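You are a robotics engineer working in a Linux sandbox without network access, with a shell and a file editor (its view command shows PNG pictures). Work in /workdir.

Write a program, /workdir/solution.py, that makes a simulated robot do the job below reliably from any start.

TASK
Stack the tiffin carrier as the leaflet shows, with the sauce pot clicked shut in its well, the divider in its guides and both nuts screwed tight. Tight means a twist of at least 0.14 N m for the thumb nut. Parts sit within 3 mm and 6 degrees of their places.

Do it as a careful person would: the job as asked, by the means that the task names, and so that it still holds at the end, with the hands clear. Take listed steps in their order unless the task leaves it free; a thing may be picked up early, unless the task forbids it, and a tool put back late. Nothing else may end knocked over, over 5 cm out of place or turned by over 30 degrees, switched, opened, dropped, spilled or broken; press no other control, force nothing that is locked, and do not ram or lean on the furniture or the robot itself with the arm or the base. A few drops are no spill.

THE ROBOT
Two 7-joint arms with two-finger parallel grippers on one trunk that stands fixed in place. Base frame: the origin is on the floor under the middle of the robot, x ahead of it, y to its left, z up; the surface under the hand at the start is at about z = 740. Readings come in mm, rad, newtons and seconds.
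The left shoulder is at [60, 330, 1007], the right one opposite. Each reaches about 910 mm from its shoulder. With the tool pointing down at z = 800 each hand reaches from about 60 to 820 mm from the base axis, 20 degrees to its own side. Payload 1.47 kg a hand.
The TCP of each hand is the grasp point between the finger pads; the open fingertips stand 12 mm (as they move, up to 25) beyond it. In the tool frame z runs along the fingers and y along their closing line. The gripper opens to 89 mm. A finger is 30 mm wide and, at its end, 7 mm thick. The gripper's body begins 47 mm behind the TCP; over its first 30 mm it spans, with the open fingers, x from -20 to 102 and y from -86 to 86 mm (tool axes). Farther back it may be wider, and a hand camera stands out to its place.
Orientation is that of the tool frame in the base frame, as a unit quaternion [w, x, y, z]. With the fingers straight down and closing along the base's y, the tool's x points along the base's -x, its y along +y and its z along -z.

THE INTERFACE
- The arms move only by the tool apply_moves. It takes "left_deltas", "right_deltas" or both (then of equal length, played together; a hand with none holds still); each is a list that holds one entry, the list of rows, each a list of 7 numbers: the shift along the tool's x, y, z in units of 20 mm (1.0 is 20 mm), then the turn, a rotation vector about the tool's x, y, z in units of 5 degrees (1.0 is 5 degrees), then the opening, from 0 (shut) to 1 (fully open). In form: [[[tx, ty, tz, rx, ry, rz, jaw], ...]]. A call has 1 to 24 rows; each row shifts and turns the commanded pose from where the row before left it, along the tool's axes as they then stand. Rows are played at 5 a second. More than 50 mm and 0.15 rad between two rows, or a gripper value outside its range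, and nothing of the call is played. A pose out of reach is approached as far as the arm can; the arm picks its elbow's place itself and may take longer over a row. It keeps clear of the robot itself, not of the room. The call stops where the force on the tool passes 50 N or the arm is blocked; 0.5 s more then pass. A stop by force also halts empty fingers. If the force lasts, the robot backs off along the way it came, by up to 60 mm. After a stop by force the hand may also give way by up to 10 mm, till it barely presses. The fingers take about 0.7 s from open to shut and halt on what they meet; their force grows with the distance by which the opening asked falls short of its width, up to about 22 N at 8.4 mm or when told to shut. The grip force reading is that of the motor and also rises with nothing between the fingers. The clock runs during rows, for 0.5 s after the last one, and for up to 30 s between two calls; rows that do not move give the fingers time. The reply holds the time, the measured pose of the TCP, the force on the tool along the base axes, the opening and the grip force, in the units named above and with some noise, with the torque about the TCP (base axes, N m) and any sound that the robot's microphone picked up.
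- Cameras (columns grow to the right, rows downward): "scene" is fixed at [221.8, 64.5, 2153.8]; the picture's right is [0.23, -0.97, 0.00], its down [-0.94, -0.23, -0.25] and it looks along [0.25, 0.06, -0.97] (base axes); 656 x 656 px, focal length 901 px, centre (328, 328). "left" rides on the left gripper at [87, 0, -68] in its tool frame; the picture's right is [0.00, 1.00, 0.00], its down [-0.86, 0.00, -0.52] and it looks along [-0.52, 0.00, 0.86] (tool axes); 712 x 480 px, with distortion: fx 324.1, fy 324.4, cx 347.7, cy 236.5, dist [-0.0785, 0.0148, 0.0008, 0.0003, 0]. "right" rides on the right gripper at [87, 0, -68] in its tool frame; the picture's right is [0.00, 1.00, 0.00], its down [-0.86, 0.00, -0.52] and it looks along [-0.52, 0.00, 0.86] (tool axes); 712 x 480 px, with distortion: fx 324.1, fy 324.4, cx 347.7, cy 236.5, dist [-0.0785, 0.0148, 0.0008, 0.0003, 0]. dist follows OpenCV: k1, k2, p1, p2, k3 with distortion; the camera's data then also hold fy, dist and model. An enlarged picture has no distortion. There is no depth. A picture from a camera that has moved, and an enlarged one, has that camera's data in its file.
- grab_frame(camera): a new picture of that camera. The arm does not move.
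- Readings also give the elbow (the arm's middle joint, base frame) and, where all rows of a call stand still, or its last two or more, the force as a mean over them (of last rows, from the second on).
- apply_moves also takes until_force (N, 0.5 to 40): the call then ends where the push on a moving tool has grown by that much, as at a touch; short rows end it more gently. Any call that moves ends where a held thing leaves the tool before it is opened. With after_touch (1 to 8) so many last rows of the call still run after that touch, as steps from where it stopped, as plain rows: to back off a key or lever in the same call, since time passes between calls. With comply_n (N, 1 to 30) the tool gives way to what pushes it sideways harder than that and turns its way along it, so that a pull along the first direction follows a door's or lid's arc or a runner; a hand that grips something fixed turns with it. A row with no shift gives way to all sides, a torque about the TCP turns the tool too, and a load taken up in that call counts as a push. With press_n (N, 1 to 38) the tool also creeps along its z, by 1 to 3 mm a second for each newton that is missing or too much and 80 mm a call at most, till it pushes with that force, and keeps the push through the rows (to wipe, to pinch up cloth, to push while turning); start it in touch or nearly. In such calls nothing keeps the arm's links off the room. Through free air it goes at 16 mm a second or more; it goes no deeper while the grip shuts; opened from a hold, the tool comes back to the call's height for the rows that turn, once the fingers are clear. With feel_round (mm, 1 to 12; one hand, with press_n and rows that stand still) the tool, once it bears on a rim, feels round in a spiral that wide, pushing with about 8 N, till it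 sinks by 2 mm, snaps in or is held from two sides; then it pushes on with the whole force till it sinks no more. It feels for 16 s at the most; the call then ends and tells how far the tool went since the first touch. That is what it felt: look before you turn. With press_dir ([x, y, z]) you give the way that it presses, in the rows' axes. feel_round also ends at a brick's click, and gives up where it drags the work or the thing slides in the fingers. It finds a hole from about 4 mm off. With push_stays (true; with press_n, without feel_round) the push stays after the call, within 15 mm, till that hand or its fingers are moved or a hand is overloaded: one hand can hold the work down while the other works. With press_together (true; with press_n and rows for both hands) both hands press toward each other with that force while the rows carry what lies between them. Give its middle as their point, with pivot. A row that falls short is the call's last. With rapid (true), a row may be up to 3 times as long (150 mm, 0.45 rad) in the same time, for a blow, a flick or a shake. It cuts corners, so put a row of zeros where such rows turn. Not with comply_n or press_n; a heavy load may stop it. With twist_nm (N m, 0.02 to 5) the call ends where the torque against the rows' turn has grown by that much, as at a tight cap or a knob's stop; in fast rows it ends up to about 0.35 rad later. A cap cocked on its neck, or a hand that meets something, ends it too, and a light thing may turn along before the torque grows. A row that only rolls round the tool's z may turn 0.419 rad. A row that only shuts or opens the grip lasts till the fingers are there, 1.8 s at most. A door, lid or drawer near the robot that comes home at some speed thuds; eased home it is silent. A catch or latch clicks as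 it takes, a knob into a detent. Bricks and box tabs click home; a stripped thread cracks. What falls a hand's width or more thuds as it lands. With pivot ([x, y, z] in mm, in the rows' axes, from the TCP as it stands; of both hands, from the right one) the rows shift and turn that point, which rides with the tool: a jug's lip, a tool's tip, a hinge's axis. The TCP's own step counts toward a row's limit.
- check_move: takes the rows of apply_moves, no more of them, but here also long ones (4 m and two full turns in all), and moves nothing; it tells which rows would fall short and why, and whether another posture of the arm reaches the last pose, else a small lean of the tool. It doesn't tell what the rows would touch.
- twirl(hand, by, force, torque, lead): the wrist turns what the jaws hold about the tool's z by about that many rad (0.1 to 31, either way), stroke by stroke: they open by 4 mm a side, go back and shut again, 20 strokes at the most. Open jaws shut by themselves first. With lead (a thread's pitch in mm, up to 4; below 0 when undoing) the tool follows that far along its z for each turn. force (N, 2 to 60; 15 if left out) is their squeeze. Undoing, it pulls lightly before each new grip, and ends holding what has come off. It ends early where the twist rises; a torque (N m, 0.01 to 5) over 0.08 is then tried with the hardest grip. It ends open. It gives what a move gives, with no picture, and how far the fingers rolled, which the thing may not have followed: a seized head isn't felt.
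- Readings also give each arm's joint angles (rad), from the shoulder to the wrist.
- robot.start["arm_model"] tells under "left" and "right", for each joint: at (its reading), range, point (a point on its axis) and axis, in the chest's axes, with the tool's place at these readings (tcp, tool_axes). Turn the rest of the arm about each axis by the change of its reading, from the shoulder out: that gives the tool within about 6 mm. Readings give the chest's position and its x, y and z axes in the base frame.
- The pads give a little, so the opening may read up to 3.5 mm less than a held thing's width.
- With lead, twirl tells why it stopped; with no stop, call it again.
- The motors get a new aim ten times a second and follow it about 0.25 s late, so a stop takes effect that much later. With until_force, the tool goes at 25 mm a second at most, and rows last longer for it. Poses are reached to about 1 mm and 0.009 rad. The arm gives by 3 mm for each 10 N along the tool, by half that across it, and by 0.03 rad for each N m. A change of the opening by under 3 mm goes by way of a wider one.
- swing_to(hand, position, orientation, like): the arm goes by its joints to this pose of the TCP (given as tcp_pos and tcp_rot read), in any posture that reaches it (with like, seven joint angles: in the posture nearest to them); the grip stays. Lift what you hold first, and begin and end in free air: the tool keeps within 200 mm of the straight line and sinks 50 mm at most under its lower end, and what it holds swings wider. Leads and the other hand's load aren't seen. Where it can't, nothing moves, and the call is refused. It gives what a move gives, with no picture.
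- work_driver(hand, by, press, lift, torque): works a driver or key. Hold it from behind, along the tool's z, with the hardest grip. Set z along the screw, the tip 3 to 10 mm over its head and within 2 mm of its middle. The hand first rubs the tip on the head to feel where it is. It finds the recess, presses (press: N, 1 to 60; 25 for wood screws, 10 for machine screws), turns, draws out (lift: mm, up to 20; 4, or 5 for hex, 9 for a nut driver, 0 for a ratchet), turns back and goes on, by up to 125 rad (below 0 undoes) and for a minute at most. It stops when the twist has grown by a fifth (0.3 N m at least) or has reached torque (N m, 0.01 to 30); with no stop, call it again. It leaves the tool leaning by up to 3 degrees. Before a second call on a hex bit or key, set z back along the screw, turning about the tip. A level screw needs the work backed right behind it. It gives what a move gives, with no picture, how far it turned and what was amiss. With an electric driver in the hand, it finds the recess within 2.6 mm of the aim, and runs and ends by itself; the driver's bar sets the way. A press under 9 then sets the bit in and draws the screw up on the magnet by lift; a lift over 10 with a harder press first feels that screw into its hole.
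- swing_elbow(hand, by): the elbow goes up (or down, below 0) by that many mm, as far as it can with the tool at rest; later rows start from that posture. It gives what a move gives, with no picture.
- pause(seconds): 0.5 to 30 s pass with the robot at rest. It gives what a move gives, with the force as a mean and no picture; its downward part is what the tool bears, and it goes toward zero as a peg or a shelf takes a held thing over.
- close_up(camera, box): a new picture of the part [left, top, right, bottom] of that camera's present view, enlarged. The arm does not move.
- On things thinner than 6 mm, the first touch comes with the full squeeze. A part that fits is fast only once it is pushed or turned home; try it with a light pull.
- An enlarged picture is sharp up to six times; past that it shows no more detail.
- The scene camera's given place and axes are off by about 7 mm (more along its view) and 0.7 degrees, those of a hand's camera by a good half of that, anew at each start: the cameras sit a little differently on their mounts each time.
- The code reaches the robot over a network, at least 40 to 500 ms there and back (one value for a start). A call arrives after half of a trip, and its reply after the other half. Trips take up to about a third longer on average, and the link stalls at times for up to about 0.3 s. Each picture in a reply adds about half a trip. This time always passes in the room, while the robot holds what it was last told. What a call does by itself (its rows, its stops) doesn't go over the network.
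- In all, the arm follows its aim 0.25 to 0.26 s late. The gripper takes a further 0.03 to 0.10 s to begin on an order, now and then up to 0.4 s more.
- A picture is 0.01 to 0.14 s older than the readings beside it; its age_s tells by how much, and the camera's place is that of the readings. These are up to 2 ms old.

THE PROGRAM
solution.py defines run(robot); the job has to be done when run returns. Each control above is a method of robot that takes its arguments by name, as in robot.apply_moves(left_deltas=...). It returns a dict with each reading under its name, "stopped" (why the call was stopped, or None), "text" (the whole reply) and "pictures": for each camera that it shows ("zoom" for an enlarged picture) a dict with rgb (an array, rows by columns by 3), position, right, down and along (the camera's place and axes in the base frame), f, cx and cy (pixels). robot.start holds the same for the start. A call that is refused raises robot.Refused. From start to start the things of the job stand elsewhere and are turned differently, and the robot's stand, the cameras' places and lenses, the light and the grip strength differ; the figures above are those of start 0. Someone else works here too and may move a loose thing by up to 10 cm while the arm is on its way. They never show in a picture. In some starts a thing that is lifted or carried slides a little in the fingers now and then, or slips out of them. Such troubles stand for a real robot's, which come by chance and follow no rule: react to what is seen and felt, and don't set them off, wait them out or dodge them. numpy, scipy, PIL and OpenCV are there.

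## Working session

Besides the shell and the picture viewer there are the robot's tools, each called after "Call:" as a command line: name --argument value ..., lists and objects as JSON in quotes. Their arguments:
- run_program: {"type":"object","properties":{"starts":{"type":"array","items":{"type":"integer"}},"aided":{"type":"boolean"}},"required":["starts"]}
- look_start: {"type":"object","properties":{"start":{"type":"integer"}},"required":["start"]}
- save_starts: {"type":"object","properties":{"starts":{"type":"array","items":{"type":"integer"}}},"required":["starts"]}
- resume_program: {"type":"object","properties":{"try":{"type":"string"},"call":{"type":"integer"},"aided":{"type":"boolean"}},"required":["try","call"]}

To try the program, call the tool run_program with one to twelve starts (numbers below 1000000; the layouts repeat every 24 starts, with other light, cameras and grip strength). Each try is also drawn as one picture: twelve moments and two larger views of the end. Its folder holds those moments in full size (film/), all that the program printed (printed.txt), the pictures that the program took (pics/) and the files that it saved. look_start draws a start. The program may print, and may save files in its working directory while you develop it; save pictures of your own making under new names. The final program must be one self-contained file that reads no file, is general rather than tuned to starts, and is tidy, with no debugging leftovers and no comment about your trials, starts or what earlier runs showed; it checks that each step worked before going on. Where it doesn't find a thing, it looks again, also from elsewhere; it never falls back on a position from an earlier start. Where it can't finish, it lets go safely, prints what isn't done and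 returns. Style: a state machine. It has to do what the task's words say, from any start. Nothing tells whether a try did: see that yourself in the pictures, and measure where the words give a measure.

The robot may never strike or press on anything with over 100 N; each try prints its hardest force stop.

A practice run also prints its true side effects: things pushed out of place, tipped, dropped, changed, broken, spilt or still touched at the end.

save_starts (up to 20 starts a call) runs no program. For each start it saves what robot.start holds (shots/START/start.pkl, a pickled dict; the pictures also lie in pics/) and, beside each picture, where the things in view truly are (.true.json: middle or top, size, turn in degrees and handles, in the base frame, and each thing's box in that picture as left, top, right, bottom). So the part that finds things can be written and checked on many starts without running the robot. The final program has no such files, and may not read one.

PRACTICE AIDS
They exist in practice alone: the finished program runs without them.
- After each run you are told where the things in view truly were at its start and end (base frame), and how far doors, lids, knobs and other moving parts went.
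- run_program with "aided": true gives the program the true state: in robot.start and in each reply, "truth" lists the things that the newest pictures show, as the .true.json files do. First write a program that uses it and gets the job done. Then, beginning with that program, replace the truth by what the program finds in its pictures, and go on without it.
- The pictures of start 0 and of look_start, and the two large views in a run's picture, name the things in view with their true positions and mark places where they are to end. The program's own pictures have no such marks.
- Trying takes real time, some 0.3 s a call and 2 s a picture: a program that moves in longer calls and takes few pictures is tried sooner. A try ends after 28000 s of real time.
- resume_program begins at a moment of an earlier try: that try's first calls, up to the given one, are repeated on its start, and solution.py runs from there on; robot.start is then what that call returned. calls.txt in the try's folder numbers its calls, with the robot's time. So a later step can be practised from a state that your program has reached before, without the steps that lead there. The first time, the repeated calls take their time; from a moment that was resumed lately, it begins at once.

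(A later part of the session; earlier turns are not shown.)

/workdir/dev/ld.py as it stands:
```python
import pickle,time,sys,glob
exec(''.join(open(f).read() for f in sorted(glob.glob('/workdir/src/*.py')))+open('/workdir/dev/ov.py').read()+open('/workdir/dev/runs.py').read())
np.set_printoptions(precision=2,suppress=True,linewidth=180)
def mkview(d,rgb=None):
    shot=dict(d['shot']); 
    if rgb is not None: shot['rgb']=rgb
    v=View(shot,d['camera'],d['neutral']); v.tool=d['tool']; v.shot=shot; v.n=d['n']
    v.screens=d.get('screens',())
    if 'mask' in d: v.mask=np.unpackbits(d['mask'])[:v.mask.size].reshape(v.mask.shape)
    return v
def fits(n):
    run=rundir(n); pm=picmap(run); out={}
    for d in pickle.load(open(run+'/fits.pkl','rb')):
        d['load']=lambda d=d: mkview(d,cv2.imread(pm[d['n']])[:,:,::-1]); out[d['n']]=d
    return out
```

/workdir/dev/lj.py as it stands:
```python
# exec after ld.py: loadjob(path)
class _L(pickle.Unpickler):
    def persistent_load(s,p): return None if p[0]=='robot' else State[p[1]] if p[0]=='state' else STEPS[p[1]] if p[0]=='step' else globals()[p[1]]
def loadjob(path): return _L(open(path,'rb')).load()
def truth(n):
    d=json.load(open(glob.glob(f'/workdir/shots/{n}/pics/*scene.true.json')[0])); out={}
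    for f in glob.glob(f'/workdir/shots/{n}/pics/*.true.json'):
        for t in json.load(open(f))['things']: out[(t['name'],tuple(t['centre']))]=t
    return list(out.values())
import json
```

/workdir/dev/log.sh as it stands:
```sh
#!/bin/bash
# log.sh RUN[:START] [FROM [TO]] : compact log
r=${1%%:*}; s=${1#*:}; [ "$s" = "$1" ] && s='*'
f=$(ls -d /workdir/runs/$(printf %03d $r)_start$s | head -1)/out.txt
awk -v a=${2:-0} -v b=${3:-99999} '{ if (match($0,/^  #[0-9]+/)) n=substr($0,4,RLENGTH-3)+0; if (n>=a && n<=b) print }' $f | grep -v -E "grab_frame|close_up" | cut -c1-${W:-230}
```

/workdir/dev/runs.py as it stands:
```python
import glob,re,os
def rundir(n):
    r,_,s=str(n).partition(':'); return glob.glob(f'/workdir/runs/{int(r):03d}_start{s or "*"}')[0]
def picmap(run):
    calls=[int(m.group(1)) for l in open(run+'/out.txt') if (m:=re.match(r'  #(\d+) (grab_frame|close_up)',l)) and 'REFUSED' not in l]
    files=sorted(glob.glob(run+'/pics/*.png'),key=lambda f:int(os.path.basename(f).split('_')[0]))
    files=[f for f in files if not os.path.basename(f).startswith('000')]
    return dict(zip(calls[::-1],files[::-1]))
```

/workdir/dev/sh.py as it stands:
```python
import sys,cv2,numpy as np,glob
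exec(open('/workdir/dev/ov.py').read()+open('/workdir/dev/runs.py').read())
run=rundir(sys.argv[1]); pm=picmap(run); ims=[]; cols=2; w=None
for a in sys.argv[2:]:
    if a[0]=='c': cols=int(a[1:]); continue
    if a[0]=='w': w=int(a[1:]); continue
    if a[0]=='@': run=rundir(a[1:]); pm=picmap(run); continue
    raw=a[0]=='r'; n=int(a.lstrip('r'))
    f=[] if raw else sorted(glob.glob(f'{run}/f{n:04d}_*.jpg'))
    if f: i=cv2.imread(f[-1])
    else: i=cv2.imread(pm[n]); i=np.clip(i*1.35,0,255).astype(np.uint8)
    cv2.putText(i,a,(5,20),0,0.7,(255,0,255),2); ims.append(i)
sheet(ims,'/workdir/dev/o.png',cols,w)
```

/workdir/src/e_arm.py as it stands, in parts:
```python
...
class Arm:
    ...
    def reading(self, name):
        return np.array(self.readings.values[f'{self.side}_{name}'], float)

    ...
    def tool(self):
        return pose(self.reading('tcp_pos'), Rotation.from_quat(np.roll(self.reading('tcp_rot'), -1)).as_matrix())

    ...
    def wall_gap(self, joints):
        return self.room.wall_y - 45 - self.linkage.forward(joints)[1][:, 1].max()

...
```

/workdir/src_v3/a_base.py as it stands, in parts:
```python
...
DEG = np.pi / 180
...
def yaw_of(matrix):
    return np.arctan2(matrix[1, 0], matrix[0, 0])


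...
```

```bash
cd /workdir; W=190 dev/log.sh 16:40 311 380 | grep -v SPOT; 
```

```text
  #311 571s apply2 l [736.5, 67.6, 1022.8] w20.7 F[-0.03, 0.14, -0.06] M[0.02, 0.0, -0.01]  
  #312 572s apply1 l [737.4, 67.2, 1024.0] w20.7 F[-0.7, -0.3, 0.6] M[-0.02, -0.01, 0.0]  
  #313 574s swing l [735.4, 96.8, 1025.2] w20.7 F[0.5, -0.3, 0.7] M[0.03, 0.01, 0.01]  
  #314 577s apply8 l [766.4, 86.9, 837.8] w20.7 F[0.5, 1.0, 0.8] M[0.03, -0.01, -0.01]  
  #315 578s pause l [766.1, 86.9, 837.3] w20.7 F[0.1, -0.06, -0.29] M[0.0, 0.02, -0.04]  
 FIT measure divider_edges #316 at [773.07  55.29 744.  ] yaw 95.4 tilt 0.0 moved [-0.21  1.5   0.  ] [ 0.    0.   -0.11] agree 0.61
  #317 580s apply2 l [767.9, 76.0, 820.6] w20.7 F[0.0, 0.2, 0.4] M[0.0, 0.01, 0.01]  
  #318 582s apply7 l [771.3, 59.1, 790.0] w20.7 F[0.1, 0.1, 0.0] M[-0.01, 0.01, -0.01] {'until_force': 6} 
  #319 584s apply2 l [771.3, 59.3, 790.1] w2.5 F[-0.19, 0.12, -0.1] M[0.0, -0.01, -0.01]  
  #320 585s pause l [771.3, 59.3, 790.1] w2.5 F[-0.38, 0.27, 0.15] M[-0.01, 0.04, -0.02]  
 FIT take_hold divider_edges #321 at [772.79  55.8  744.  ] yaw 96.4 tilt 2.0 moved [-0.49  0.49  0.  ] [-0.   -0.03  0.94] agree 0.37
!! TROUBLE state_pick the divider does not sit in the fingers as planned
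PICK: the divider does not sit in the fingers as planned
== state_recover step 4 call 321 real 1068
  #322 587s apply2 l [771.3, 59.3, 790.0] w10.9 F[0.02, -0.15, 0.04] M[-0.02, -0.01, -0.02]  
  #323 590s apply10 l [735.9, 75.1, 1026.4] w10.9 F[0.4, 0.2, 0.4] M[0.01, 0.01, 0.03]  
   miss [0.12 2.29 1.4 ]
== state_find_carrier step 4 call 323 real 1073
  #324 592s apply2 l [735.9, 75.1, 1026.0] w88.9 F[0.17, 0.11, 0.11] M[0.05, -0.02, 0.03]  
   miss [0.11 2.16 0.92]
  #325 595s swing l [603.4, 157.0, 1025.3] w88.9 F[0.0, -0.4, -0.7] M[-0.04, 0.03, 0.0]  
  #326 596s apply1 l [603.3, 158.1, 1018.7] w88.9 F[-0.2, 0.1, -0.1] M[0.06, 0.02, 0.02]  
  #327 598s pause l [603.3, 158.0, 1018.8] w88.9 F[0.26, 0.13, -0.03] M[0.01, -0.01, 0.01]  
 FIT measure carrier_edges #329 at [645.7  142.91 740.  ] yaw 82.9 tilt 0.0 moved [0.7  1.41 0.  ] [0.   0.   0.94] agree 0.74
== state_find_part step 4 call 329 real 1090
  #330 604s apply1 l [603.9, 158.2, 1025.3] w88.9 F[0.7, 0.2, -0.4] M[-0.01, 0.02, 0.03]  
  #331 606s swing l [733.2, 70.4, 1025.4] w88.9 F[-0.4, 0.4, -0.1] M[-0.03, -0.01, 0.03]  
  #332 607s apply1 l [733.0, 70.6, 1023.0] w88.9 F[-0.2, -0.5, 0.1] M[0.06, 0.03, 0.03]  
  #333 608s pause l [733.1, 70.5, 1022.7] w88.9 F[0.12, 0.08, -0.14] M[0.0, 0.03, 0.0]  
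  #335 610s apply1 l [733.2, 70.7, 1024.7] w88.9 F[-0.6, 0.3, -0.6] M[-0.02, -0.01, 0.03]  
  #336 613s swing l [576.0, 331.0, 1024.5] w88.9 F[0.2, 0.1, -0.8] M[0.01, -0.01, -0.02]  
  #337 614s apply1 l [576.7, 329.7, 1018.7] w88.9 F[0.1, 0.0, -1.1] M[0.0, -0.02, -0.01]  
  #338 615s pause l [576.6, 329.9, 1018.7] w88.9 F[0.1, 0.2, -0.06] M[0.03, 0.0, -0.02]  
  #340 617s apply1 l [575.7, 328.8, 1025.4] w88.9 F[0.1, -0.1, 0.2] M[0.0, -0.01, -0.04]  
  #341 620s swing l [736.5, 67.6, 1024.9] w88.9 F[0.4, -0.9, 0.2] M[0.02, -0.01, -0.02]  
  #342 621s apply1 l [736.6, 67.8, 1022.5] w88.9 F[0.1, -0.7, -0.7] M[0.02, -0.01, 0.01]  
  #343 622s pause l [736.6, 67.9, 1022.7] w88.9 F[0.16, 0.04, 0.01] M[0.02, -0.01, -0.01]  
 FIT measure divider_edges #345 at [773.72  54.33 744.  ] yaw 95.8 tilt 0.0 moved [-2.99  2.7   0.  ] [ 0.    0.   -0.57] agree 0.59
== state_pick step 4 call 345 real 1121
 PICK left lean 13 skew 9 at [767.79  53.77 787.6 ] heading -86 gap 32.9 relay None
  #346 626s apply2 l [736.6, 67.8, 1022.7] w21.1 F[0.07, 0.13, 0.03] M[0.01, 0.01, -0.02]  
  #347 627s apply1 l [737.3, 68.0, 1024.7] w21.1 F[0.0, 0.0, 0.3] M[0.0, 0.01, 0.02]  
  #348 629s swing l [722.9, 75.2, 1025.3] w21.1 F[0.1, -0.4, -0.6] M[0.05, -0.02, 0.0]  
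  #349 632s apply8 l [758.6, 63.8, 840.3] w21.1 F[-1.0, 0.0, 0.5] M[0.02, 0.01, 0.02]  
  #350 633s pause l [758.6, 64.1, 840.0] w21.1 F[-0.09, 0.12, -0.07] M[0.01, -0.03, 0.02]  
 FIT measure divider_edges #351 at [772.94  59.69 744.  ] yaw 95.8 tilt 0.0 moved [-0.78  5.36  0.  ] [0.   0.   0.06] agree 0.71
  #352 635s apply2 l [761.7, 65.0, 821.6] w21.1 F[-0.2, 0.8, -1.2] M[-0.04, -0.01, 0.01]  
  #353 638s apply7 l [766.5, 59.2, 787.2] w21.1 F[-0.4, -0.3, -0.3] M[0.05, 0.01, -0.01] {'until_force': 6} 
  #354 639s apply2 l [766.4, 58.9, 787.8] w2.7 F[-0.09, 0.07, 0.38] M[0.01, 0.02, 0.0]  
  #355 640s pause l [766.3, 58.9, 787.8] w2.7 F[-0.05, -0.01, 0.64] M[-0.06, 0.0, 0.03]  
 FIT take_hold divider_edges #356 at [772.9   62.78 744.07] yaw 95.8 tilt 9.0 moved [-0.98  2.99  0.  ] [-0.   -0.    0.02] agree 0.47
 FIT read_hold divider_edges #356 at [772.93  63.44 743.49] yaw 95.8 tilt 9.0 moved [ 0.03  0.66 -0.58] [ 0.04 -0.3  -0.07] agree 0.50
  #357 643s apply4 l [763.6, 57.4, 812.9] w2.7 F[-0.4, 0.0, 0.2] M[0.02, 0.0, 0.0]  
== state_align step 4 call 357 real 1154
  #358 646s apply9 l [721.6, 73.9, 1026.0] w2.7 F[-0.7, -0.3, -0.6] M[-0.01, 0.01, 0.01]  
  #359 648s swing l [612.0, 205.2, 1024.9] w2.7 F[0.6, -0.2, -0.2] M[-0.04, 0.06, 0.0]  
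  #360 649s apply2 l [612.6, 202.9, 983.5] w2.7 F[-0.5, 0.2, 0.0] M[0.04, 0.0, 0.0]  
   miss [ 0.66 -2.38  1.22]
  #361 651s pause l [612.3, 202.2, 983.3] w2.7 F[0.18, 0.25, -0.29] M[0.02, -0.02, 0.01]  
 FIT state_align tin_edges #362 at [645.51 141.4  789.  ] yaw -97.3 tilt 0.0 moved [-0.88  0.6   0.  ] [ 0.    0.   -0.59] agree 0.88
  #363 653s apply3 l [650.2, 142.3, 982.7] w2.7 F[0.2, 0.1, -1.0] M[-0.02, -0.03, -0.01]  
   miss [1.54 1.34 0.42]
== state_enter step 4 call 363 real 1169
  #364 656s apply9 l [648.7, 140.5, 875.6] w2.7 F[-1.2, 0.1, 0.1] M[-0.01, -0.04, -0.03]  
  #365 657s pause l [648.7, 140.3, 875.7] w2.7 F[0.0, 0.1, -0.24] M[0.01, 0.02, -0.03]  
  #366 658s apply2 l [648.6, 140.0, 869.7] w2.7 F[0.4, 1.0, -0.4] M[0.03, 0.01, -0.01]  
  #367 662s apply11 l [648.1, 140.1, 859.3] w2.7 F[-0.3, 1.0, 0.9] M[-0.01, -0.02, 0.03] {'until_force': 3.0, 'comply_n': 2} 
   height 22.0 tilt 0.1 (ease_down)
  #368 663s pause l [648.2, 140.2, 859.5] w2.7 F[0.16, -0.05, -0.26] M[0.02, 0.0, 0.02]  
   height 22.2 tilt 0.1 (state_enter)
  #369 667s apply15 l [648.7, 141.8, 845.6] w2.7 F[-0.9, -0.8, -0.5] M[-0.01, 0.01, -0.01] {'until_force': 3.0, 'comply_n': 2} 
   height 8.3 tilt 0.1 (ease_down)
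== state_seat step 4 call 369 real 1185
   height 8.3 tilt 0.1 (state_seat)
  #370 668s apply1 l [649.8, 140.5, 845.7] w2.7 F[0.3, 0.0, -0.5] M[-0.01, 0.02, -0.03] {'until_force': 3} 
  #371 671s apply16 l [649.1, 141.5, 837.1] w2.7 F[0.9, -0.4, 0.1] M[-0.03, -0.01, -0.01] {'until_force': 3.0} stopped in row 11: TOUCH 
  #372 673s pause l [649.3, 141.5, 837.4] w2.7 F[-0.3, -0.02, 0.17] M[-0.04, -0.05, 0.02]  
   height 0.1 tilt 0.4 (state_seat)
  #373 674s apply2 l [648.9, 141.4, 837.1] w10.7 F[-0.01, -0.16, 0.48] M[-0.01, 0.0, 0.01]  
  #374 676s apply4 l [641.3, 142.3, 880.5] w10.7 F[-0.2, -0.7, -0.3] M[0.04, 0.04, 0.03]  
== state_check step 4 call 374 real 1201
  #375 677s apply2 l [641.8, 143.6, 905.9] w10.7 F[-0.3, -0.1, 1.1] M[0.01, -0.01, 0.0]  
  #376 679s pause l [642.0, 143.7, 906.3] w10.7 F[0.07, -0.09, -0.13] M[0.03, 0.01, 0.04]  
 FIT measure divider_edges #377 at [645.76 142.   793.  ] yaw 173.0 tilt 0.0 moved [0.26 0.6  0.  ] [0.   0.   0.29] agree 0.98
== state_find_part step 5 call 377 real 1206
  #378 681s apply5 l [641.8, 143.4, 1024.5] w10.7 F[0.2, 0.8, -1.7] M[0.03, 0.02, 0.0]  
  #379 683s apply2 l [641.8, 143.4, 1024.6] w88.0 F[0.06, -0.21, 0.1] M[0.0, -0.01, -0.03]  
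  #380 686s swing l [420.2, -33.3, 1024.6] w88.0 F[1.0, 0.3, -0.4] M[-0.01, 0.01, 0.0]  
```

```bash
cd /workdir; W=210 dev/log.sh 16:37 60 76 | grep -v SPOT; W=260 dev/log.sh 16:23 655 696 | grep -v SPOT
```

```text
  #60 96s apply1 l [355.8, 60.2, 1023.8] w88.6 F[0.4, 0.4, -0.3] M[0.02, -0.03, 0.01]  
  #61 96s pause l [355.9, 60.3, 1023.9] w88.6 F[0.09, 0.07, -0.23] M[0.02, 0.01, 0.0]  
 FIT measure tin_edges #63 at [385.49  33.   740.  ] yaw 67.6 tilt 0.0 moved [0.49 1.   0.  ] [ 0.    0.   -0.39] agree 0.94
  #64 98s apply1 l [355.8, 60.4, 1024.8] w88.6 F[-0.6, 0.4, 0.3] M[0.03, 0.02, 0.0]  
  #65 100s swing l [428.9, -6.5, 1025.2] w88.6 F[0.4, 0.2, 0.3] M[0.01, 0.01, 0.02]  
  #66 103s swing l [501.8, -72.7, 1024.5] w88.6 F[0.7, -0.2, 0.5] M[0.0, -0.01, -0.02]  
  #67 105s apply2 l [502.0, -73.1, 979.5] w88.6 F[0.0, 0.5, 0.4] M[-0.02, -0.01, -0.03]  
  #68 106s pause l [502.0, -73.1, 979.5] w88.6 F[-0.35, -0.15, 0.3] M[-0.02, 0.01, -0.01]  
 TIN #69 pink tin [0.6]
  #70 107s apply2 l [502.0, -73.5, 1025.7] w88.6 F[0.5, -0.2, 0.1] M[0.03, 0.03, 0.02]  
  #71 110s swing l [329.8, 259.1, 1060.2] w88.6 F[0.8, -0.6, 0.3] M[0.02, 0.04, 0.0]  
  #72 113s swing r [327.5, -200.6, 1024.5] w88.9 F[0.1, -0.4, -0.4] M[-0.03, 0.01, -0.04]  
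  #73 swing_to REFUSED it found no way there; nothing moved {'hand': 'right', 'position': [386.255293228922, 78.0506973139396, 879.9525370515497], 'like': [1.0324922437683115, 0.71948642577157, -2.1058907254793
!! TROUBLE state_calibrate the right arm refused a move: it found no way there; nothing moved
CALIBRATE: the right arm refused a move: it found no way there; nothing moved
== state_recover step 0 call 73 real 249
  #74 114s pause r [328.0, -200.7, 1024.6] w88.9 F[-0.1, -0.06, -0.02] M[-0.03, -0.01, 0.05]  
  #75 115s apply2 r [328.0, -200.7, 1024.6] w88.9 F[-0.03, -0.13, 0.14] M[0.01, -0.01, -0.03]  
== state_calibrate step 0 call 75 real 251
  #76 118s swing r [269.8, -479.9, 1060.1] w88.9 F[0.5, 0.7, -0.2] M[-0.01, 0.03, 0.0]  
  #655 1178s apply2 l [366.0, 93.3, 771.2] w24.8 F[0.04, -0.03, 0.15] M[0.0, -0.01, -0.01]  
  #656 1180s pause l [366.0, 93.3, 771.2] w24.8 F[0.2, -0.17, 0.08] M[0.04, 0.0, -0.01]  
 FIT take_hold nut_edges #657 at [367.29  93.29 740.  ] yaw 116.6 tilt 0.0 moved [0.49 0.03 0.  ] [0. 0. 0.] agree 1.00
 FIT read_hold nut_edges #657 at [367.16  93.18 739.88] yaw 116.6 tilt 0.5 moved [-0.13 -0.1  -0.12] [ 0.23  0.41 -0.  ] agree 1.00
  #658 1182s apply4 l [365.8, 93.1, 797.4] w24.8 F[-0.5, -0.7, -0.5] M[0.01, 0.01, 0.01]  
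== state_align step 9 call 658 real 2173
  #659 1186s apply10 l [366.9, 92.8, 1024.0] w24.8 F[-0.1, -0.2, -0.5] M[0.0, 0.0, 0.01]  
  #660 1188s swing l [592.8, 213.3, 1025.0] w24.8 F[-0.3, 0.0, -0.3] M[-0.03, -0.04, 0.0]  
  #661 1190s apply3 l [592.0, 212.6, 969.6] w24.8 F[0.1, -0.3, -0.4] M[-0.02, 0.0, 0.02]  
  #662 1191s pause l [592.0, 212.7, 969.8] w24.8 F[-0.25, -0.13, -0.48] M[-0.02, 0.02, 0.04]  
 FIT read_hold nut_edges #663 at [593.17 212.76 938.39] yaw 120.2 tilt 0.4 moved [-0.05 -0.02 -0.09] [0.05 0.09 0.  ] agree 1.00
 FIT read_hold nut_edges #663 at [593.17 212.76 938.39] yaw 120.2 tilt 0.4 moved [-0.05 -0.02 -0.09] [0.05 0.1  0.  ] agree 1.00
 FIT state_align posts #664 at [639.37 144.18 740.  ] yaw 90.3 tilt 0.0 moved [ 0.01 -0.72  0.  ] [0. 0. 0.] agree 1.00
  #665 1194s apply2 l [637.9, 212.4, 970.0] w24.8 F[0.1, 0.7, -0.3] M[-0.05, 0.0, 0.01]  
== state_enter step 9 call 665 real 2196
  #666 1195s apply2 l [637.8, 213.2, 963.1] w24.8 F[-0.8, -0.3, -1.3] M[0.0, 0.01, -0.01]  
  #667 1196s pause l [637.8, 213.2, 963.0] w24.8 F[-0.14, 0.03, -0.6] M[-0.02, 0.01, 0.02]  
 FIT read_hold nut_edges #668 at [638.84 213.02 931.54] yaw 120.2 tilt 0.8 moved [-0.13 -0.01 -0.14] [ 0.11 -0.01  0.  ] agree 1.00
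 FIT read_hold nut_edges #668 at [638.84 213.02 931.54] yaw 120.2 tilt 0.8 moved [-0.13 -0.01 -0.14] [ 0.11 -0.01  0.  ] agree 1.00
  #669 1198s apply1 l [637.5, 213.1, 959.4] w24.8 F[0.3, 0.4, -1.2] M[0.01, 0.03, -0.01]  
  #670 1201s apply12 l [637.7, 213.1, 948.4] w24.8 F[0.3, 0.0, -0.1] M[-0.01, -0.03, -0.02] {'until_force': 5.0, 'comply_n': 2} 
   height 18.0 tilt 0.2 (ease_down)
  #671 1202s pause l [637.7, 213.2, 948.6] w24.8 F[0.11, 0.31, -0.36] M[0.03, -0.01, 0.01]  
 FIT read_hold nut_edges #672 at [638.68 213.01 917.1 ] yaw 120.2 tilt 0.8 moved [-0.19 -0.02 -0.18] [ 0.22 -0.01  0.  ] agree 1.00
 FIT read_hold nut_edges #672 at [638.67 213.01 917.1 ] yaw 120.2 tilt 0.8 moved [-0.19 -0.02 -0.18] [ 0.22 -0.01  0.  ] agree 1.00
   height 18.2 tilt 0.2 (state_enter)
  #673 1206s apply16 l [637.6, 213.6, 937.2] w24.8 F[1.3, 0.1, 0.0] M[0.04, 0.03, 0.02] {'until_force': 5.0, 'comply_n': 2} stopped in row 16: TOUCH 
   height 6.8 tilt 0.1 (ease_down)
== state_screw step 9 call 673 real 2223
  #674 1268s twirl l [638.0, 213.3, 934.5] w37.8 F[-0.19, -0.15, -0.05] M[0.01, 0.01, -0.02] {'by': 25.0, 'force': 15, 'torque': 0.22, 'lead': 1.0} fingers rolled: 18.5 | strokes: 7
  #675 1270s pause l [638.0, 213.3, 934.5] w37.8 F[-0.24, 0.11, 0.14] M[-0.02, 0.0, 0.04]  
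 FIT find_nut nut_edges #676 at [638.14 213.51 902.64] yaw 0.0 tilt 0.0 moved [0.14 0.21 1.2 ] [0. 0. 0.] agree 0.98
  #677 1271s apply1 l [638.2, 213.3, 933.6] w37.8 F[0.4, 0.1, 0.4] M[-0.04, -0.01, 0.02] {'until_force': 5} 
  #678 1349s twirl l [636.7, 207.3, 943.8] w5.8 F[-0.4, -2.0, -0.02] M[-0.01, 0.06, 0.0] {'by': 25.0, 'force': 15, 'torque': 0.22, 'lead': 1.0} fingers rolled: 9.774 | strokes: 4 | stopped: the grip shut on nothing
  #679 1350s pause l [636.7, 207.4, 943.8] w5.8 F[0.23, -0.44, -0.22] M[0.0, 0.04, -0.03]  
 FIT find_nut nut_edges #680 at [635.34 207.39 897.06] yaw 0.0 tilt 0.0 moved [-1.36  0.09 -4.37] [0. 0. 0.] agree 0.75
  #681 1352s apply8 l [637.0, 207.7, 943.5] w6.3 F[-1.3, 0.1, 0.7] M[0.01, 0.01, -0.01] {'until_force': 5} stopped in row 4: TOUCH 
  #682 1397s twirl l [645.1, 207.3, 944.3] w12.7 F[0.23, -0.04, 0.09] M[-0.02, -0.01, 0.0] {'by': 25.0, 'force': 15, 'torque': 0.22, 'lead': 1.0} fingers rolled: 6.702 | strokes: 7 | stopped: it turns too hard, or the strokes slip, at about 0.10 N m
  #683 1398s pause l [645.1, 207.3, 944.3] w12.7 F[-0.09, 0.08, -0.11] M[0.02, 0.02, 0.02]  
 FIT find_nut nut_edges #684 at [645.09 207.08 901.37] yaw 0.0 tilt 0.0 moved [-0.01 -0.22 -0.07] [0. 0. 0.] agree 0.98
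  #685 1400s apply6 l [645.8, 207.6, 943.7] w12.7 F[-0.7, -0.4, 0.5] M[0.02, 0.03, 0.01] {'until_force': 5} stopped in row 4: TOUCH 
  #686 1411s twirl l [644.9, 208.3, 943.6] w12.7 F[-0.01, -0.1, 0.29] M[0.02, 0.03, -0.02] {'by': -3.0, 'force': 15, 'torque': 0.22, 'lead': -1.0} fingers rolled: -3.002 | strokes: 2
  #687 1473s twirl l [644.8, 208.3, 944.0] w12.7 F[0.17, -0.09, -0.01] M[-0.05, 0.0, -0.02] {'by': 25.0, 'force': 15, 'torque': 0.22, 'lead': 1.0} fingers rolled: 21.118 | strokes: 7
  #688 1474s pause l [644.8, 208.3, 944.0] w12.7 F[-0.24, 0.14, -0.2] M[0.02, -0.03, 0.04]  
 FIT find_nut nut_edges #689 at [644.09 208.51 901.34] yaw 0.0 tilt 0.0 moved [-0.71  0.21 -0.09] [0. 0. 0.] agree 0.93
  #690 1476s apply6 l [644.9, 208.2, 943.6] w12.7 F[-0.4, 0.3, 0.7] M[0.01, 0.01, 0.02] {'until_force': 5} stopped in row 3: TOUCH 
!! TROUBLE state_screw the nut does not come tight
SCREW: the nut does not come tight
== state_give_up step 9 call 690 real 2826
  #691 1478s pause l [645.0, 208.2, 943.6] w12.7 F[-0.01, 0.22, 0.16] M[0.0, -0.01, -0.01]  
  #692 1479s apply2 l [645.0, 208.2, 943.6] w20.9 F[-0.23, -0.05, -0.03] M[0.02, 0.02, -0.02]  
  #693 1480s apply4 l [645.0, 207.8, 1025.2] w20.9 F[0.2, -0.2, 0.1] M[0.01, -0.01, 0.01]  
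== state_finish step 9 call 693 real 2834
  #694 1482s swing l [566.3, 221.0, 1035.0] w20.9 F[0.1, -0.2, 0.8] M[-0.01, -0.05, 0.0]  
  #695 1484s swing l [487.7, 233.0, 1043.2] w20.9 F[-0.2, 0.6, 0.9] M[0.06, 0.02, -0.01]  
  #696 1487s swing l [330.1, 260.1, 1060.0] w20.9 F[0.0, 0.2, -0.2] M[0.0, 0.0, -0.01]  
Not done: the nut
```

```bash
cd /workdir; ls runs/016_start23 | grep -v '^f0\|^s[0-9]' | head -30; sed -n 674,682p runs/016_start23/calls.txt | cut -c1-300; grep -h twirl runs/01[56]_*/out.txt | cut -c1-260 | sed "s/{'by.*}//; s/F\[.*M/M/" | head -70
cat > dev/t16.py <<'EOF'
exec(open('dev/ld.py').read()); exec(open('dev/lj.py').read())
for f in sys.argv[1:]:
    job=loadjob(f); a=job.left; print(f,job.state.name,a.reading('joint angles'),a.reading('elbow'),a.tool[:3,3],round(yaw_of(a.tool)/DEG),'wall',job.room.wall_y,a.wall_gap(a.reading('joint angles')))
EOF
python3 dev/t16.py runs/016_start23/s673.pkl runs/016_start23/s690.pkl
```

```text
calls.txt
film
film.png
fits.pkl
out.txt
pics
printed.txt
room0018.png
room0141.png
room0191.png
room0231.png
room0275.png
room0321.png
room0367.png
room0420.png
room0450.png
room0475.png
room0518.png
room0548.png
room0592.png
room0646.png
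solution.py
track.pkl
674 1268.4 s twirl
675 1269.7 s pause
676 1269.9 s close_up
677 1271.2 s apply_moves
678 1349.0 s twirl
679 1350.3 s pause
680 1350.5 s close_up
681 1352.3 s apply_moves
682 1396.7 s twirl
  #581 887s twirl l [633.0, 109.8, 935.0] w38.0 M[0.0, 0.04, -0.02]  fingers rolled: 18.675 | strokes: 7
  #585 948s twirl l [632.4, 109.7, 933.0] w38.0 M[-0.03, 0.0, 0.01]  fingers rolled: 15.882 | strokes: 6
  #589 975s twirl l [632.8, 109.5, 932.3] w37.4 M[-0.03, 0.03, 0.0]  fingers rolled: 2.583 | strokes: 3 | stopped: the twist at the wrist rose to the torque asked for
  #636 1093s twirl l [650.0, 246.2, 935.9] w37.7 M[0.03, -0.03, -0.01]  fingers rolled: 18.675 | strokes: 7
  #640 1154s twirl l [650.3, 246.5, 933.7] w37.7 M[0.0, -0.02, -0.04]  fingers rolled: 15.882 | strokes: 6
  #644 1181s twirl l [650.2, 246.4, 933.7] w37.7 M[-0.02, 0.03, 0.03]  fingers rolled: 2.356 | strokes: 3 | stopped: the twist at the wrist rose to the torque asked for
  #587 864s twirl l [652.9, 65.9, 935.3] w37.4 M[0.03, -0.01, -0.02]  fingers rolled: 18.5 | strokes: 7
  #591 937s twirl l [653.5, 66.6, 930.7] w37.4 M[0.0, -0.01, 0.03]  fingers rolled: 19.024 | strokes: 7
  #595 959s twirl l [654.2, 66.6, 932.0] w37.4 M[0.0, 0.03, -0.02]  fingers rolled: 0.035 | strokes: 2 | stopped: the twist at the wrist rose to the torque asked for
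  #641 1075s twirl l [587.5, 187.7, 933.8] w37.3 M[0.01, -0.02, -0.02]  fingers rolled: 18.5 | strokes: 7
  #645 1136s twirl l [587.5, 187.7, 931.4] w37.3 M[-0.02, 0.0, -0.04]  fingers rolled: 15.882 | strokes: 6
  #649 1162s twirl l [588.0, 187.7, 931.8] w37.3 M[0.02, -0.04, 0.0]  fingers rolled: 2.461 | strokes: 3 | stopped: the twist at the wrist rose to the torque asked for
  #869 1157s twirl l [590.7, 84.7, 934.3] w37.4 M[0.01, 0.0, 0.0]  fingers rolled: 18.675 | strokes: 7
  #873 1219s twirl l [590.4, 84.1, 932.6] w37.4 M[0.01, 0.01, 0.03]  fingers rolled: 16.057 | strokes: 6
  #877 1244s twirl l [589.7, 83.8, 930.6] w37.4 M[0.01, -0.03, -0.02]  fingers rolled: 2.356 | strokes: 3 | stopped: the twist at the wrist rose to the torque asked for
  #697 952s twirl l [620.0, 166.3, 936.4] w37.9 M[0.03, 0.01, -0.03]  fingers rolled: 18.675 | strokes: 7
  #701 1022s twirl l [619.4, 166.3, 933.9] w37.5 M[-0.04, -0.01, -0.02]  fingers rolled: 19.024 | strokes: 7
  #705 1044s twirl l [620.6, 166.7, 931.7] w37.5 M[0.03, 0.05, 0.01]  fingers rolled: 0.035 | strokes: 2 | stopped: the twist at the wrist rose to the torque asked for
  #752 1160s twirl l [624.1, 306.0, 934.7] w37.7 M[0.01, 0.0, -0.01]  fingers rolled: 18.5 | strokes: 7
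  #756 1221s twirl l [625.3, 306.0, 934.1] w37.7 M[0.02, -0.02, 0.0]  fingers rolled: 16.057 | strokes: 6
  #760 1247s twirl l [624.7, 304.6, 933.4] w37.7 M[-0.02, 0.01, 0.01]  fingers rolled: 2.339 | strokes: 3 | stopped: the twist at the wrist rose to the torque asked for
  #532 827s twirl l [607.5, 76.0, 934.5] w37.4 M[0.0, -0.03, 0.01]  fingers rolled: 18.675 | strokes: 7
  #536 889s twirl l [607.5, 75.9, 932.7] w37.4 M[0.04, 0.01, 0.01]  fingers rolled: 16.057 | strokes: 6
  #540 915s twirl l [607.2, 76.1, 930.6] w37.4 M[-0.01, 0.01, -0.01]  fingers rolled: 2.356 | strokes: 3 | stopped: the twist at the wrist rose to the torque asked for
  #586 1032s twirl l [622.1, 213.8, 933.7] w37.4 M[-0.01, 0.01, 0.03]  fingers rolled: 18.675 | strokes: 7
  #590 1104s twirl l [622.7, 213.2, 932.7] w37.4 M[-0.02, -0.01, 0.01]  fingers rolled: 19.024 | strokes: 7
  #594 1126s twirl l [621.7, 213.1, 933.1] w37.4 M[-0.01, 0.02, -0.03]  fingers rolled: 0.035 | strokes: 2 | stopped: the twist at the wrist rose to the torque asked for
  #575 942s twirl l [615.3, 186.5, 935.8] w37.6 M[-0.02, 0.0, 0.05]  fingers rolled: 18.5 | strokes: 7
  #579 1005s twirl l [614.4, 186.5, 932.7] w37.6 M[0.0, -0.02, 0.0]  fingers rolled: 16.057 | strokes: 6
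  #583 1031s twirl l [614.5, 187.2, 931.5] w37.6 M[-0.01, -0.02, 0.03]  fingers rolled: 2.356 | strokes: 3 | stopped: the twist at the wrist rose to the torque asked for
  #673 1216s twirl l [609.9, 324.5, 934.8] w37.1 M[0.01, 0.02, -0.01]  fingers rolled: 18.5 | strokes: 7
  #677 1278s twirl l [609.1, 324.5, 931.9] w37.7 M[0.01, -0.02, -0.01]  fingers rolled: 15.882 | strokes: 6
  #681 1304s twirl l [609.5, 325.1, 929.8] w37.2 M[-0.01, 0.01, -0.03]  fingers rolled: 2.461 | strokes: 3 | stopped: the twist at the wrist rose to the torque asked for
  #565 1020s twirl l [638.3, 45.4, 936.3] w37.4 M[-0.01, 0.02, 0.02]  fingers rolled: 18.85 | strokes: 7
  #569 1083s twirl l [638.5, 45.8, 933.5] w37.4 M[0.04, 0.02, 0.02]  fingers rolled: 15.882 | strokes: 6
  #573 1110s twirl l [638.1, 46.3, 933.2] w37.4 M[-0.02, -0.02, 0.02]  fingers rolled: 2.356 | strokes: 3 | stopped: the twist at the wrist rose to the torque asked for
  #618 1234s twirl l [650.0, 183.7, 935.6] w37.9 M[0.03, 0.04, 0.0]  fingers rolled: 18.675 | strokes: 7
  #622 1314s twirl l [649.3, 184.1, 931.1] w37.5 M[-0.02, 0.02, -0.03]  fingers rolled: 18.361 | strokes: 8 | stopped: the twist at the wrist rose to the torque asked for
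  #600 897s twirl l [584.6, 63.0, 935.4] w37.6 M[0.02, 0.03, -0.02]  fingers rolled: 18.5 | strokes: 7
  #604 959s twirl l [584.2, 62.6, 931.7] w37.6 M[0.02, -0.03, 0.01]  fingers rolled: 16.057 | strokes: 6
  #608 985s twirl l [584.3, 62.8, 932.7] w37.6 M[0.02, -0.02, 0.02]  fingers rolled: 2.356 | strokes: 3 | stopped: the twist at the wrist rose to the torque asked for
  #689 1149s twirl l [583.6, 200.1, 934.6] w37.9 M[-0.03, -0.01, 0.0]  fingers rolled: 18.5 | strokes: 7
  #693 1220s twirl l [584.3, 200.5, 933.3] w37.4 M[0.02, 0.01, 0.0]  fingers rolled: 19.024 | strokes: 7
  #697 1242s twirl l [584.2, 200.1, 932.3] w37.4 M[0.0, -0.01, -0.01]  fingers rolled: 0.035 | strokes: 2 | stopped: the twist at the wrist rose to the torque asked for
  #582 952s twirl l [591.6, 91.5, 936.2] w37.7 M[0.0, 0.01, 0.01]  fingers rolled: 18.675 | strokes: 7
  #586 1015s twirl l [592.9, 91.6, 933.5] w37.7 M[-0.04, 0.0, 0.0]  fingers rolled: 16.057 | strokes: 6
  #590 1042s twirl l [593.1, 91.7, 933.3] w37.7 M[0.01, 0.0, 0.05]  fingers rolled: 2.356 | strokes: 3 | stopped: the twist at the wrist rose to the torque asked for
  #688 1232s twirl l [589.9, 228.5, 935.3] w37.9 M[0.0, -0.02, -0.01]  fingers rolled: 18.675 | strokes: 7
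  #692 1294s twirl l [589.6, 228.5, 932.0] w37.9 M[0.05, 0.0, 0.01]  fingers rolled: 15.882 | strokes: 6
  #696 1321s twirl l [589.5, 228.0, 931.7] w37.7 M[0.01, 0.02, -0.03]  fingers rolled: 2.461 | strokes: 3 | stopped: the twist at the wrist rose to the torque asked for
  #620 1052s twirl l [643.2, 75.2, 935.0] w37.7 M[0.02, 0.02, -0.04]  fingers rolled: 18.5 | strokes: 7
  #624 1115s twirl l [642.0, 75.1, 931.9] w37.7 M[-0.01, -0.01, -0.04]  fingers rolled: 16.057 | strokes: 6
  #628 1142s twirl l [641.7, 75.0, 930.5] w37.7 M[-0.02, -0.02, 0.0]  fingers rolled: 2.356 | strokes: 3 | stopped: the twist at the wrist rose to the torque asked for
  #674 1268s twirl l [638.0, 213.3, 934.5] w37.8 M[0.01, 0.01, -0.02]  fingers rolled: 18.5 | strokes: 7
  #678 1349s twirl l [636.7, 207.3, 943.8] w5.8 M[-0.01, 0.06, 0.0]  fingers rolled: 9.774 | strokes: 4 | stopped: the grip shut on nothing
  #682 1397s twirl l [645.1, 207.3, 944.3] w12.7 M[-0.02, -0.01, 0.0]  fingers rolled: 6.702 | strokes: 7 | stopped: it turns too hard, or the strokes slip, at about 0.10 N m
  #686 1411s twirl l [644.9, 208.3, 943.6] w12.7 M[0.02, 0.03, -0.02]  fingers rolled: -3.002 | strokes: 2
  #687 1473s twirl l [644.8, 208.3, 944.0] w12.7 M[-0.05, 0.0, -0.02]  fingers rolled: 21.118 | strokes: 7
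  #661 1142s twirl l [645.2, 151.6, 935.5] w37.4 M[-0.03, 0.0, 0.01]  fingers rolled: 18.85 | strokes: 7
  #665 1221s twirl l [644.6, 152.4, 931.4] w37.4 M[0.01, 0.04, 0.02]  fingers rolled: 18.169 | strokes: 8 | stopped: the twist at the wrist rose to the torque asked for
  #710 1348s twirl l [629.0, 288.5, 935.4] w38.1 M[-0.01, -0.02, 0.02]  fingers rolled: 18.675 | strokes: 7
  #714 1410s twirl l [629.3, 288.2, 932.0] w38.1 M[0.01, 0.01, 0.0]  fingers rolled: 16.057 | strokes: 6
  #718 1438s twirl l [629.2, 288.3, 932.3] w37.8 M[0.0, -0.02, 0.0]  fingers rolled: 2.356 | strokes: 3 | stopped: the twist at the wrist rose to the torque asked for
  #693 1323s twirl l [560.5, 95.4, 934.9] w37.9 M[-0.01, -0.02, -0.03]  fingers rolled: 18.5 | strokes: 7
  #697 1387s twirl l [560.9, 94.8, 933.0] w37.9 M[-0.03, -0.03, 0.02]  fingers rolled: 15.882 | strokes: 6
  #701 1423s twirl l [560.1, 95.1, 932.3] w37.9 M[-0.03, 0.0, 0.03]  fingers rolled: 3.386 | strokes: 4 | stopped: the twist at the wrist rose to the torque asked for
  #748 1558s twirl l [592.3, 230.1, 936.1] w37.5 M[0.02, 0.01, -0.02]  fingers rolled: 18.5 | strokes: 7
  #752 1621s twirl l [592.0, 231.2, 931.9] w37.5 M[0.0, 0.01, 0.01]  fingers rolled: 15.882 | strokes: 6
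  #756 1656s twirl l [591.6, 230.4, 932.1] w37.5 M[0.03, -0.02, -0.01]  fingers rolled: 3.211 | strokes: 4 | stopped: the twist at the wrist rose to the torque asked for
  #517 1030s twirl l [647.5, 102.5, 936.0] w37.3 M[0.0, 0.01, 0.01]  fingers rolled: 18.5 | strokes: 7
runs/016_start23/s673.pkl SCREW [ 0.94  0.65 -1.    1.54  0.57  1.27 -0.14] [ 213.3  194.  1218.5] [637.6 213.6 937.2] 0 wall 496.0 170.2459540461631
runs/016_start23/s690.pkl GIVE_UP [-0.23  0.52  0.57  1.48 -0.29  1.23 -3.  ] [ 245.6  347.2 1241.4] [644.9 208.2 943.6] 166 wall 496.0 14.25820616286859
```

```bash
cd /workdir; ls runs/016_start23/film; python3 dev/sh.py 16:23 676 680 684 689 c2 w640; python3 dev/t16.py $(for d in runs/016_start*; do grep -A6 -h '^== state_screw' $d/out.txt >/dev/null && awk -v d=$d '/^== state_screw/{print d"/s"$6".pkl"; f=1; next} /^== /{if(f) print d"/s"$6".pkl"; f=0}' $d/out.txt; done) | cut -c9-170
```

```text
00_0s.png
01_46s.png
02_97s.png
03_143s.png
04_224s.png
05_321s.png
06_498s.png
07_683s.png
08_843s.png
09_986s.png
10_1269s.png
11_1487s.png
_start18/s531.pkl SCREW [ 1.1   0.68 -0.94  1.46  0.56  1.29  0.01] [ 192.2  165.3 1214.1] [607.5  76.4 937.6] -6 wall 496.0 203.57309155998206
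_start18/s543.pkl FIND_CARRIER [ 0.13  0.48  0.41  1.42 -0.2   1.28 -1.65] [ 235.1  288.8 1246.6] [606.3  75.8 976.1] -126 wall 496.0 77.94625473339704
_start18/s585.pkl SCREW [ 1.01  0.62 -1.06  1.61  0.57  1.25 -0.  ] [ 199.8  189.4 1230.9] [623.  213.6 937.8] 9 wall 496.0 173.39155380125771
_start18/s597.pkl FINISH [ 0.18  0.37  0.04  1.52 -0.03  1.27  0.18] [ 213.1  298.8 1261.6] [623.3 212.7 978. ] -2 wall 496.0 53.09981618675204
_start19/s574.pkl SCREW [ 1.07  0.62 -1.07  1.61  0.57  1.26 -0.07] [ 192.   183.3 1229.6] [615.5 186.4 938.2] 2 wall 596.0 281.9057154507985
_start19/s586.pkl FIND_CARRIER [-0.02  0.35  0.33  1.59 -0.11  1.21 -1.74] [ 205.5  315.7 1268. ] [614.2 186.4 976.9] -118 wall 596.0 139.30045309821492
_start19/s672.pkl SCREW [ 0.95  0.59 -1.17  1.72  0.56  1.23 -0.08] [ 200.9  211.6 1239.5] [610.1 323.8 937.5] 16 wall 596.0 208.8485723482005
_start19/s684.pkl FINISH [-0.16  0.26  0.18  1.7  -0.04  1.18 -1.84] [ 182.2  337.9 1275.6] [608.5 325.1 974.9] -108 wall 596.0 110.61401555756237
_start20/s564.pkl SCREW [ 0.91  0.77 -0.74  1.2   0.5   1.36  0.13] [ 230.4  168.1 1193. ] [638.5  45.6 938.2] -5 wall 496.0 197.38040255265634
_start20/s576.pkl FIND_CARRIER [ 0.2   0.65  0.42  1.15 -0.25  1.38 -1.78] [ 267.8  267.1 1209.7] [636.5  46.4 978.3] -135 wall 496.0 100.77242359460126
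_start20/s617.pkl SCREW [ 0.91  0.7  -0.95  1.44  0.57  1.3   0.09] [ 225.8  187.3 1212.8] [649.9 183.6 937.4] 10 wall 496.0 176.5637154752353
_start20/s625.pkl FINISH [-0.03  0.48  0.36  1.41 -0.17  1.26 -1.8 ] [ 241.6  318.  1244.1] [648.4 184.1 974.7] -123 wall 496.0 39.90710246157744
_start21/s599.pkl SCREW [ 1.22  0.64 -1.01  1.55  0.56  1.26 -0.13] [ 168.7  160.2 1225.2] [583.7  63.6 938.2] -15 wall 496.0 209.53009512657962
_start21/s611.pkl FIND_CARRIER [ 0.12  0.42  0.45  1.5  -0.2   1.26 -1.78] [ 221.5  290.7 1252.9] [583.9  62.5 977.4] -136 wall 496.0 78.9322268921718
_start21/s688.pkl SCREW [ 1.25  0.56 -1.23  1.78  0.57  1.21 -0.14] [ 160.8  181.6 1241.1] [583.5 200.5 938.4] 0 wall 496.0 182.123434653679
_start21/s700.pkl FINISH [ 0.19  0.23  0.06  1.73 -0.02  1.19  0.14] [ 173.6  305.9 1278.2] [583.9 200.1 977.3] -7 wall 496.0 49.20508201674278
_start22/s581.pkl SCREW [ 1.18  0.62 -1.    1.57  0.54  1.25  0.1 ] [ 174.5  167.5 1230.2] [592.5  90.8 938.8] 1 wall 492.0 195.88152033897381
_start22/s593.pkl FIND_CARRIER [ 0.11  0.41  0.38  1.51 -0.13  1.25 -1.53] [ 220.1  293.  1258.2] [593.4  91.9 978.6] -117 wall 492.0 64.75792096682761
_start22/s687.pkl SCREW [ 1.18  0.56 -1.2   1.78  0.56  1.2   0.07] [ 170.1  187.7 1245. ] [590.5 229.2 937.5] 15 wall 492.0 169.12378194804023
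_start22/s699.pkl FINISH [-0.04  0.24  0.26  1.72 -0.07  1.2  -1.81] [ 178.4  322.3 1279.1] [589.8 228.2 976.3] -118 wall 492.0 28.351248367853543
_start23/s619.pkl SCREW [ 0.9   0.74 -0.78  1.25  0.51  1.34 -0.07] [ 228.1  174.8 1197.9] [643.3  75.5 937.6] -13 wall 496.0 190.67390438464287
_start23/s631.pkl FIND_CARRIER [ 0.15  0.63  0.42  1.19 -0.26  1.37 -1.81] [ 263.9  278.4 1215.4] [641.   74.1 974.9] -135 wall 496.0 87.80537935482238
_start23/s673.pkl SCREW [ 0.94  0.65 -1.    1.54  0.57  1.27 -0.14] [ 213.3  194.  1218.5] [637.6 213.6 937.2] 0 wall 496.0 170.2459540461631
_start23/s690.pkl GIVE_UP [-0.23  0.52  0.57  1.48 -0.29  1.23 -3.  ] [ 245.6  347.2 1241.4] [644.9 208.2 943.6] 166 wall 496.0 14.25820616286859
_start28/s660.pkl SCREW [ 0.9   0.68 -0.87  1.4   0.52  1.3   0.12] [ 224.9  189.9 1211.3] [645.1 152.1 937.9] 7 wall 596.0 274.4736319186504
_start28/s668.pkl FIND_CARRIER [ 0.04  0.51  0.36  1.36 -0.19  1.3  -1.63] [ 244.6  305.3 1241.1] [643.8 151.4 976. ] -117 wall 596.0 154.78937883322646
_start28/s709.pkl SCREW [ 0.89  0.61 -1.06  1.62  0.56  1.25  0.09] [ 212.2  213.9 1237.6] [629.3 288.5 937.7] 21 wall 596.0 235.77041501596733
_start28/s721.pkl FINISH [-0.13  0.34  0.25  1.58 -0.09  1.23 -1.79] [ 208.4  335.5 1265.8] [628.5 287.4 977.4] -110 wall 596.0 115.39034917932332
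_start33/s692.pkl SCREW [ 1.38  0.58 -1.17  1.72  0.58  1.22 -0.15] [ 144.4  164.3 1240.1] [559.3  95.4 938.3] -12 wall 496.0 204.34731941995517
_start33/s704.pkl FIND_CARRIER [ 0.3   0.28  0.16  1.65 -0.05  1.22  0.08] [ 185.5  283.3 1275.2] [560.6  95.  976.8] -23 wall 496.0 78.6227696554422
_start33/s747.pkl SCREW [ 1.19  0.56 -1.22  1.78  0.56  1.2  -0.16] [ 168.6  190.2 1247.2] [588.8 230.  938.6] 2 wall 496.0 173.27916927740512
_start33/s759.pkl FINISH [ 0.16  0.22  0.03  1.74 -0.01  1.18  0.21] [ 176.1  306.6 1282.2] [589.9 229.8 976.7] 1 wall 496.0 42.95594652086811
_start34/s516.pkl SCREW [ 0.89  0.72 -0.81  1.3   0.52  1.32 -0.07] [ 228.2  181.4 1200.9] [648.  102.3 938. ] -10 wall 492.0 180.38536652831903
_start34/s528.pkl FIND_CARRIER [ 0.12  0.61  0.39  1.2  -0.22  1.37 -1.67] [ 263.3  283.7 1217.6] [647.8 102.  975.7] -124 wall 492.0 73.16330064442604
_start34/s565.pkl SCREW [ 0.92  0.63 -1.01  1.57  0.55  1.25 -0.1 ] [ 212.4  205.8 1226.5] [636.2 239.7 937.6] 4 wall 492.0 158.62390470102417
_start34/s577.pkl FINISH [-0.1   0.39  0.32  1.52 -0.12  1.25 -1.82] [ 219.5  328.2 1258.4] [635.6 239.1 976.6] -118 wall 492.0 19.861904354311548
_start8/s611.pkl SCREW [ 0.99  0.68 -0.84  1.39  0.52  1.28  0.08] [ 209.4  172.9 1213.7] [630.8  83.2 939. ] -3 wall 488.0 183.7451665126476
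_start8/s623.pkl FIND_CARRIER [ 0.11  0.55  0.41  1.31 -0.19  1.32 -1.67] [ 249.9  288.7 1232.9] [627.8  86.  977.6] -125 wall 488.0 67.5609682485258
_start8/s686.pkl SCREW [ 0.92  0.64 -0.98  1.54  0.55  1.26  0.04] [ 214.3  198.3 1223.8] [638.6 221.1 936.8] 11 wall 488.0 155.95945585967706
_start8/s698.pkl FINISH [-0.08  0.4   0.33  1.51 -0.14  1.24 -1.84] [ 224.6  323.7 1255.8] [637.4 221.8 977.6] -121 wall 488.0 21.201697059396793
```

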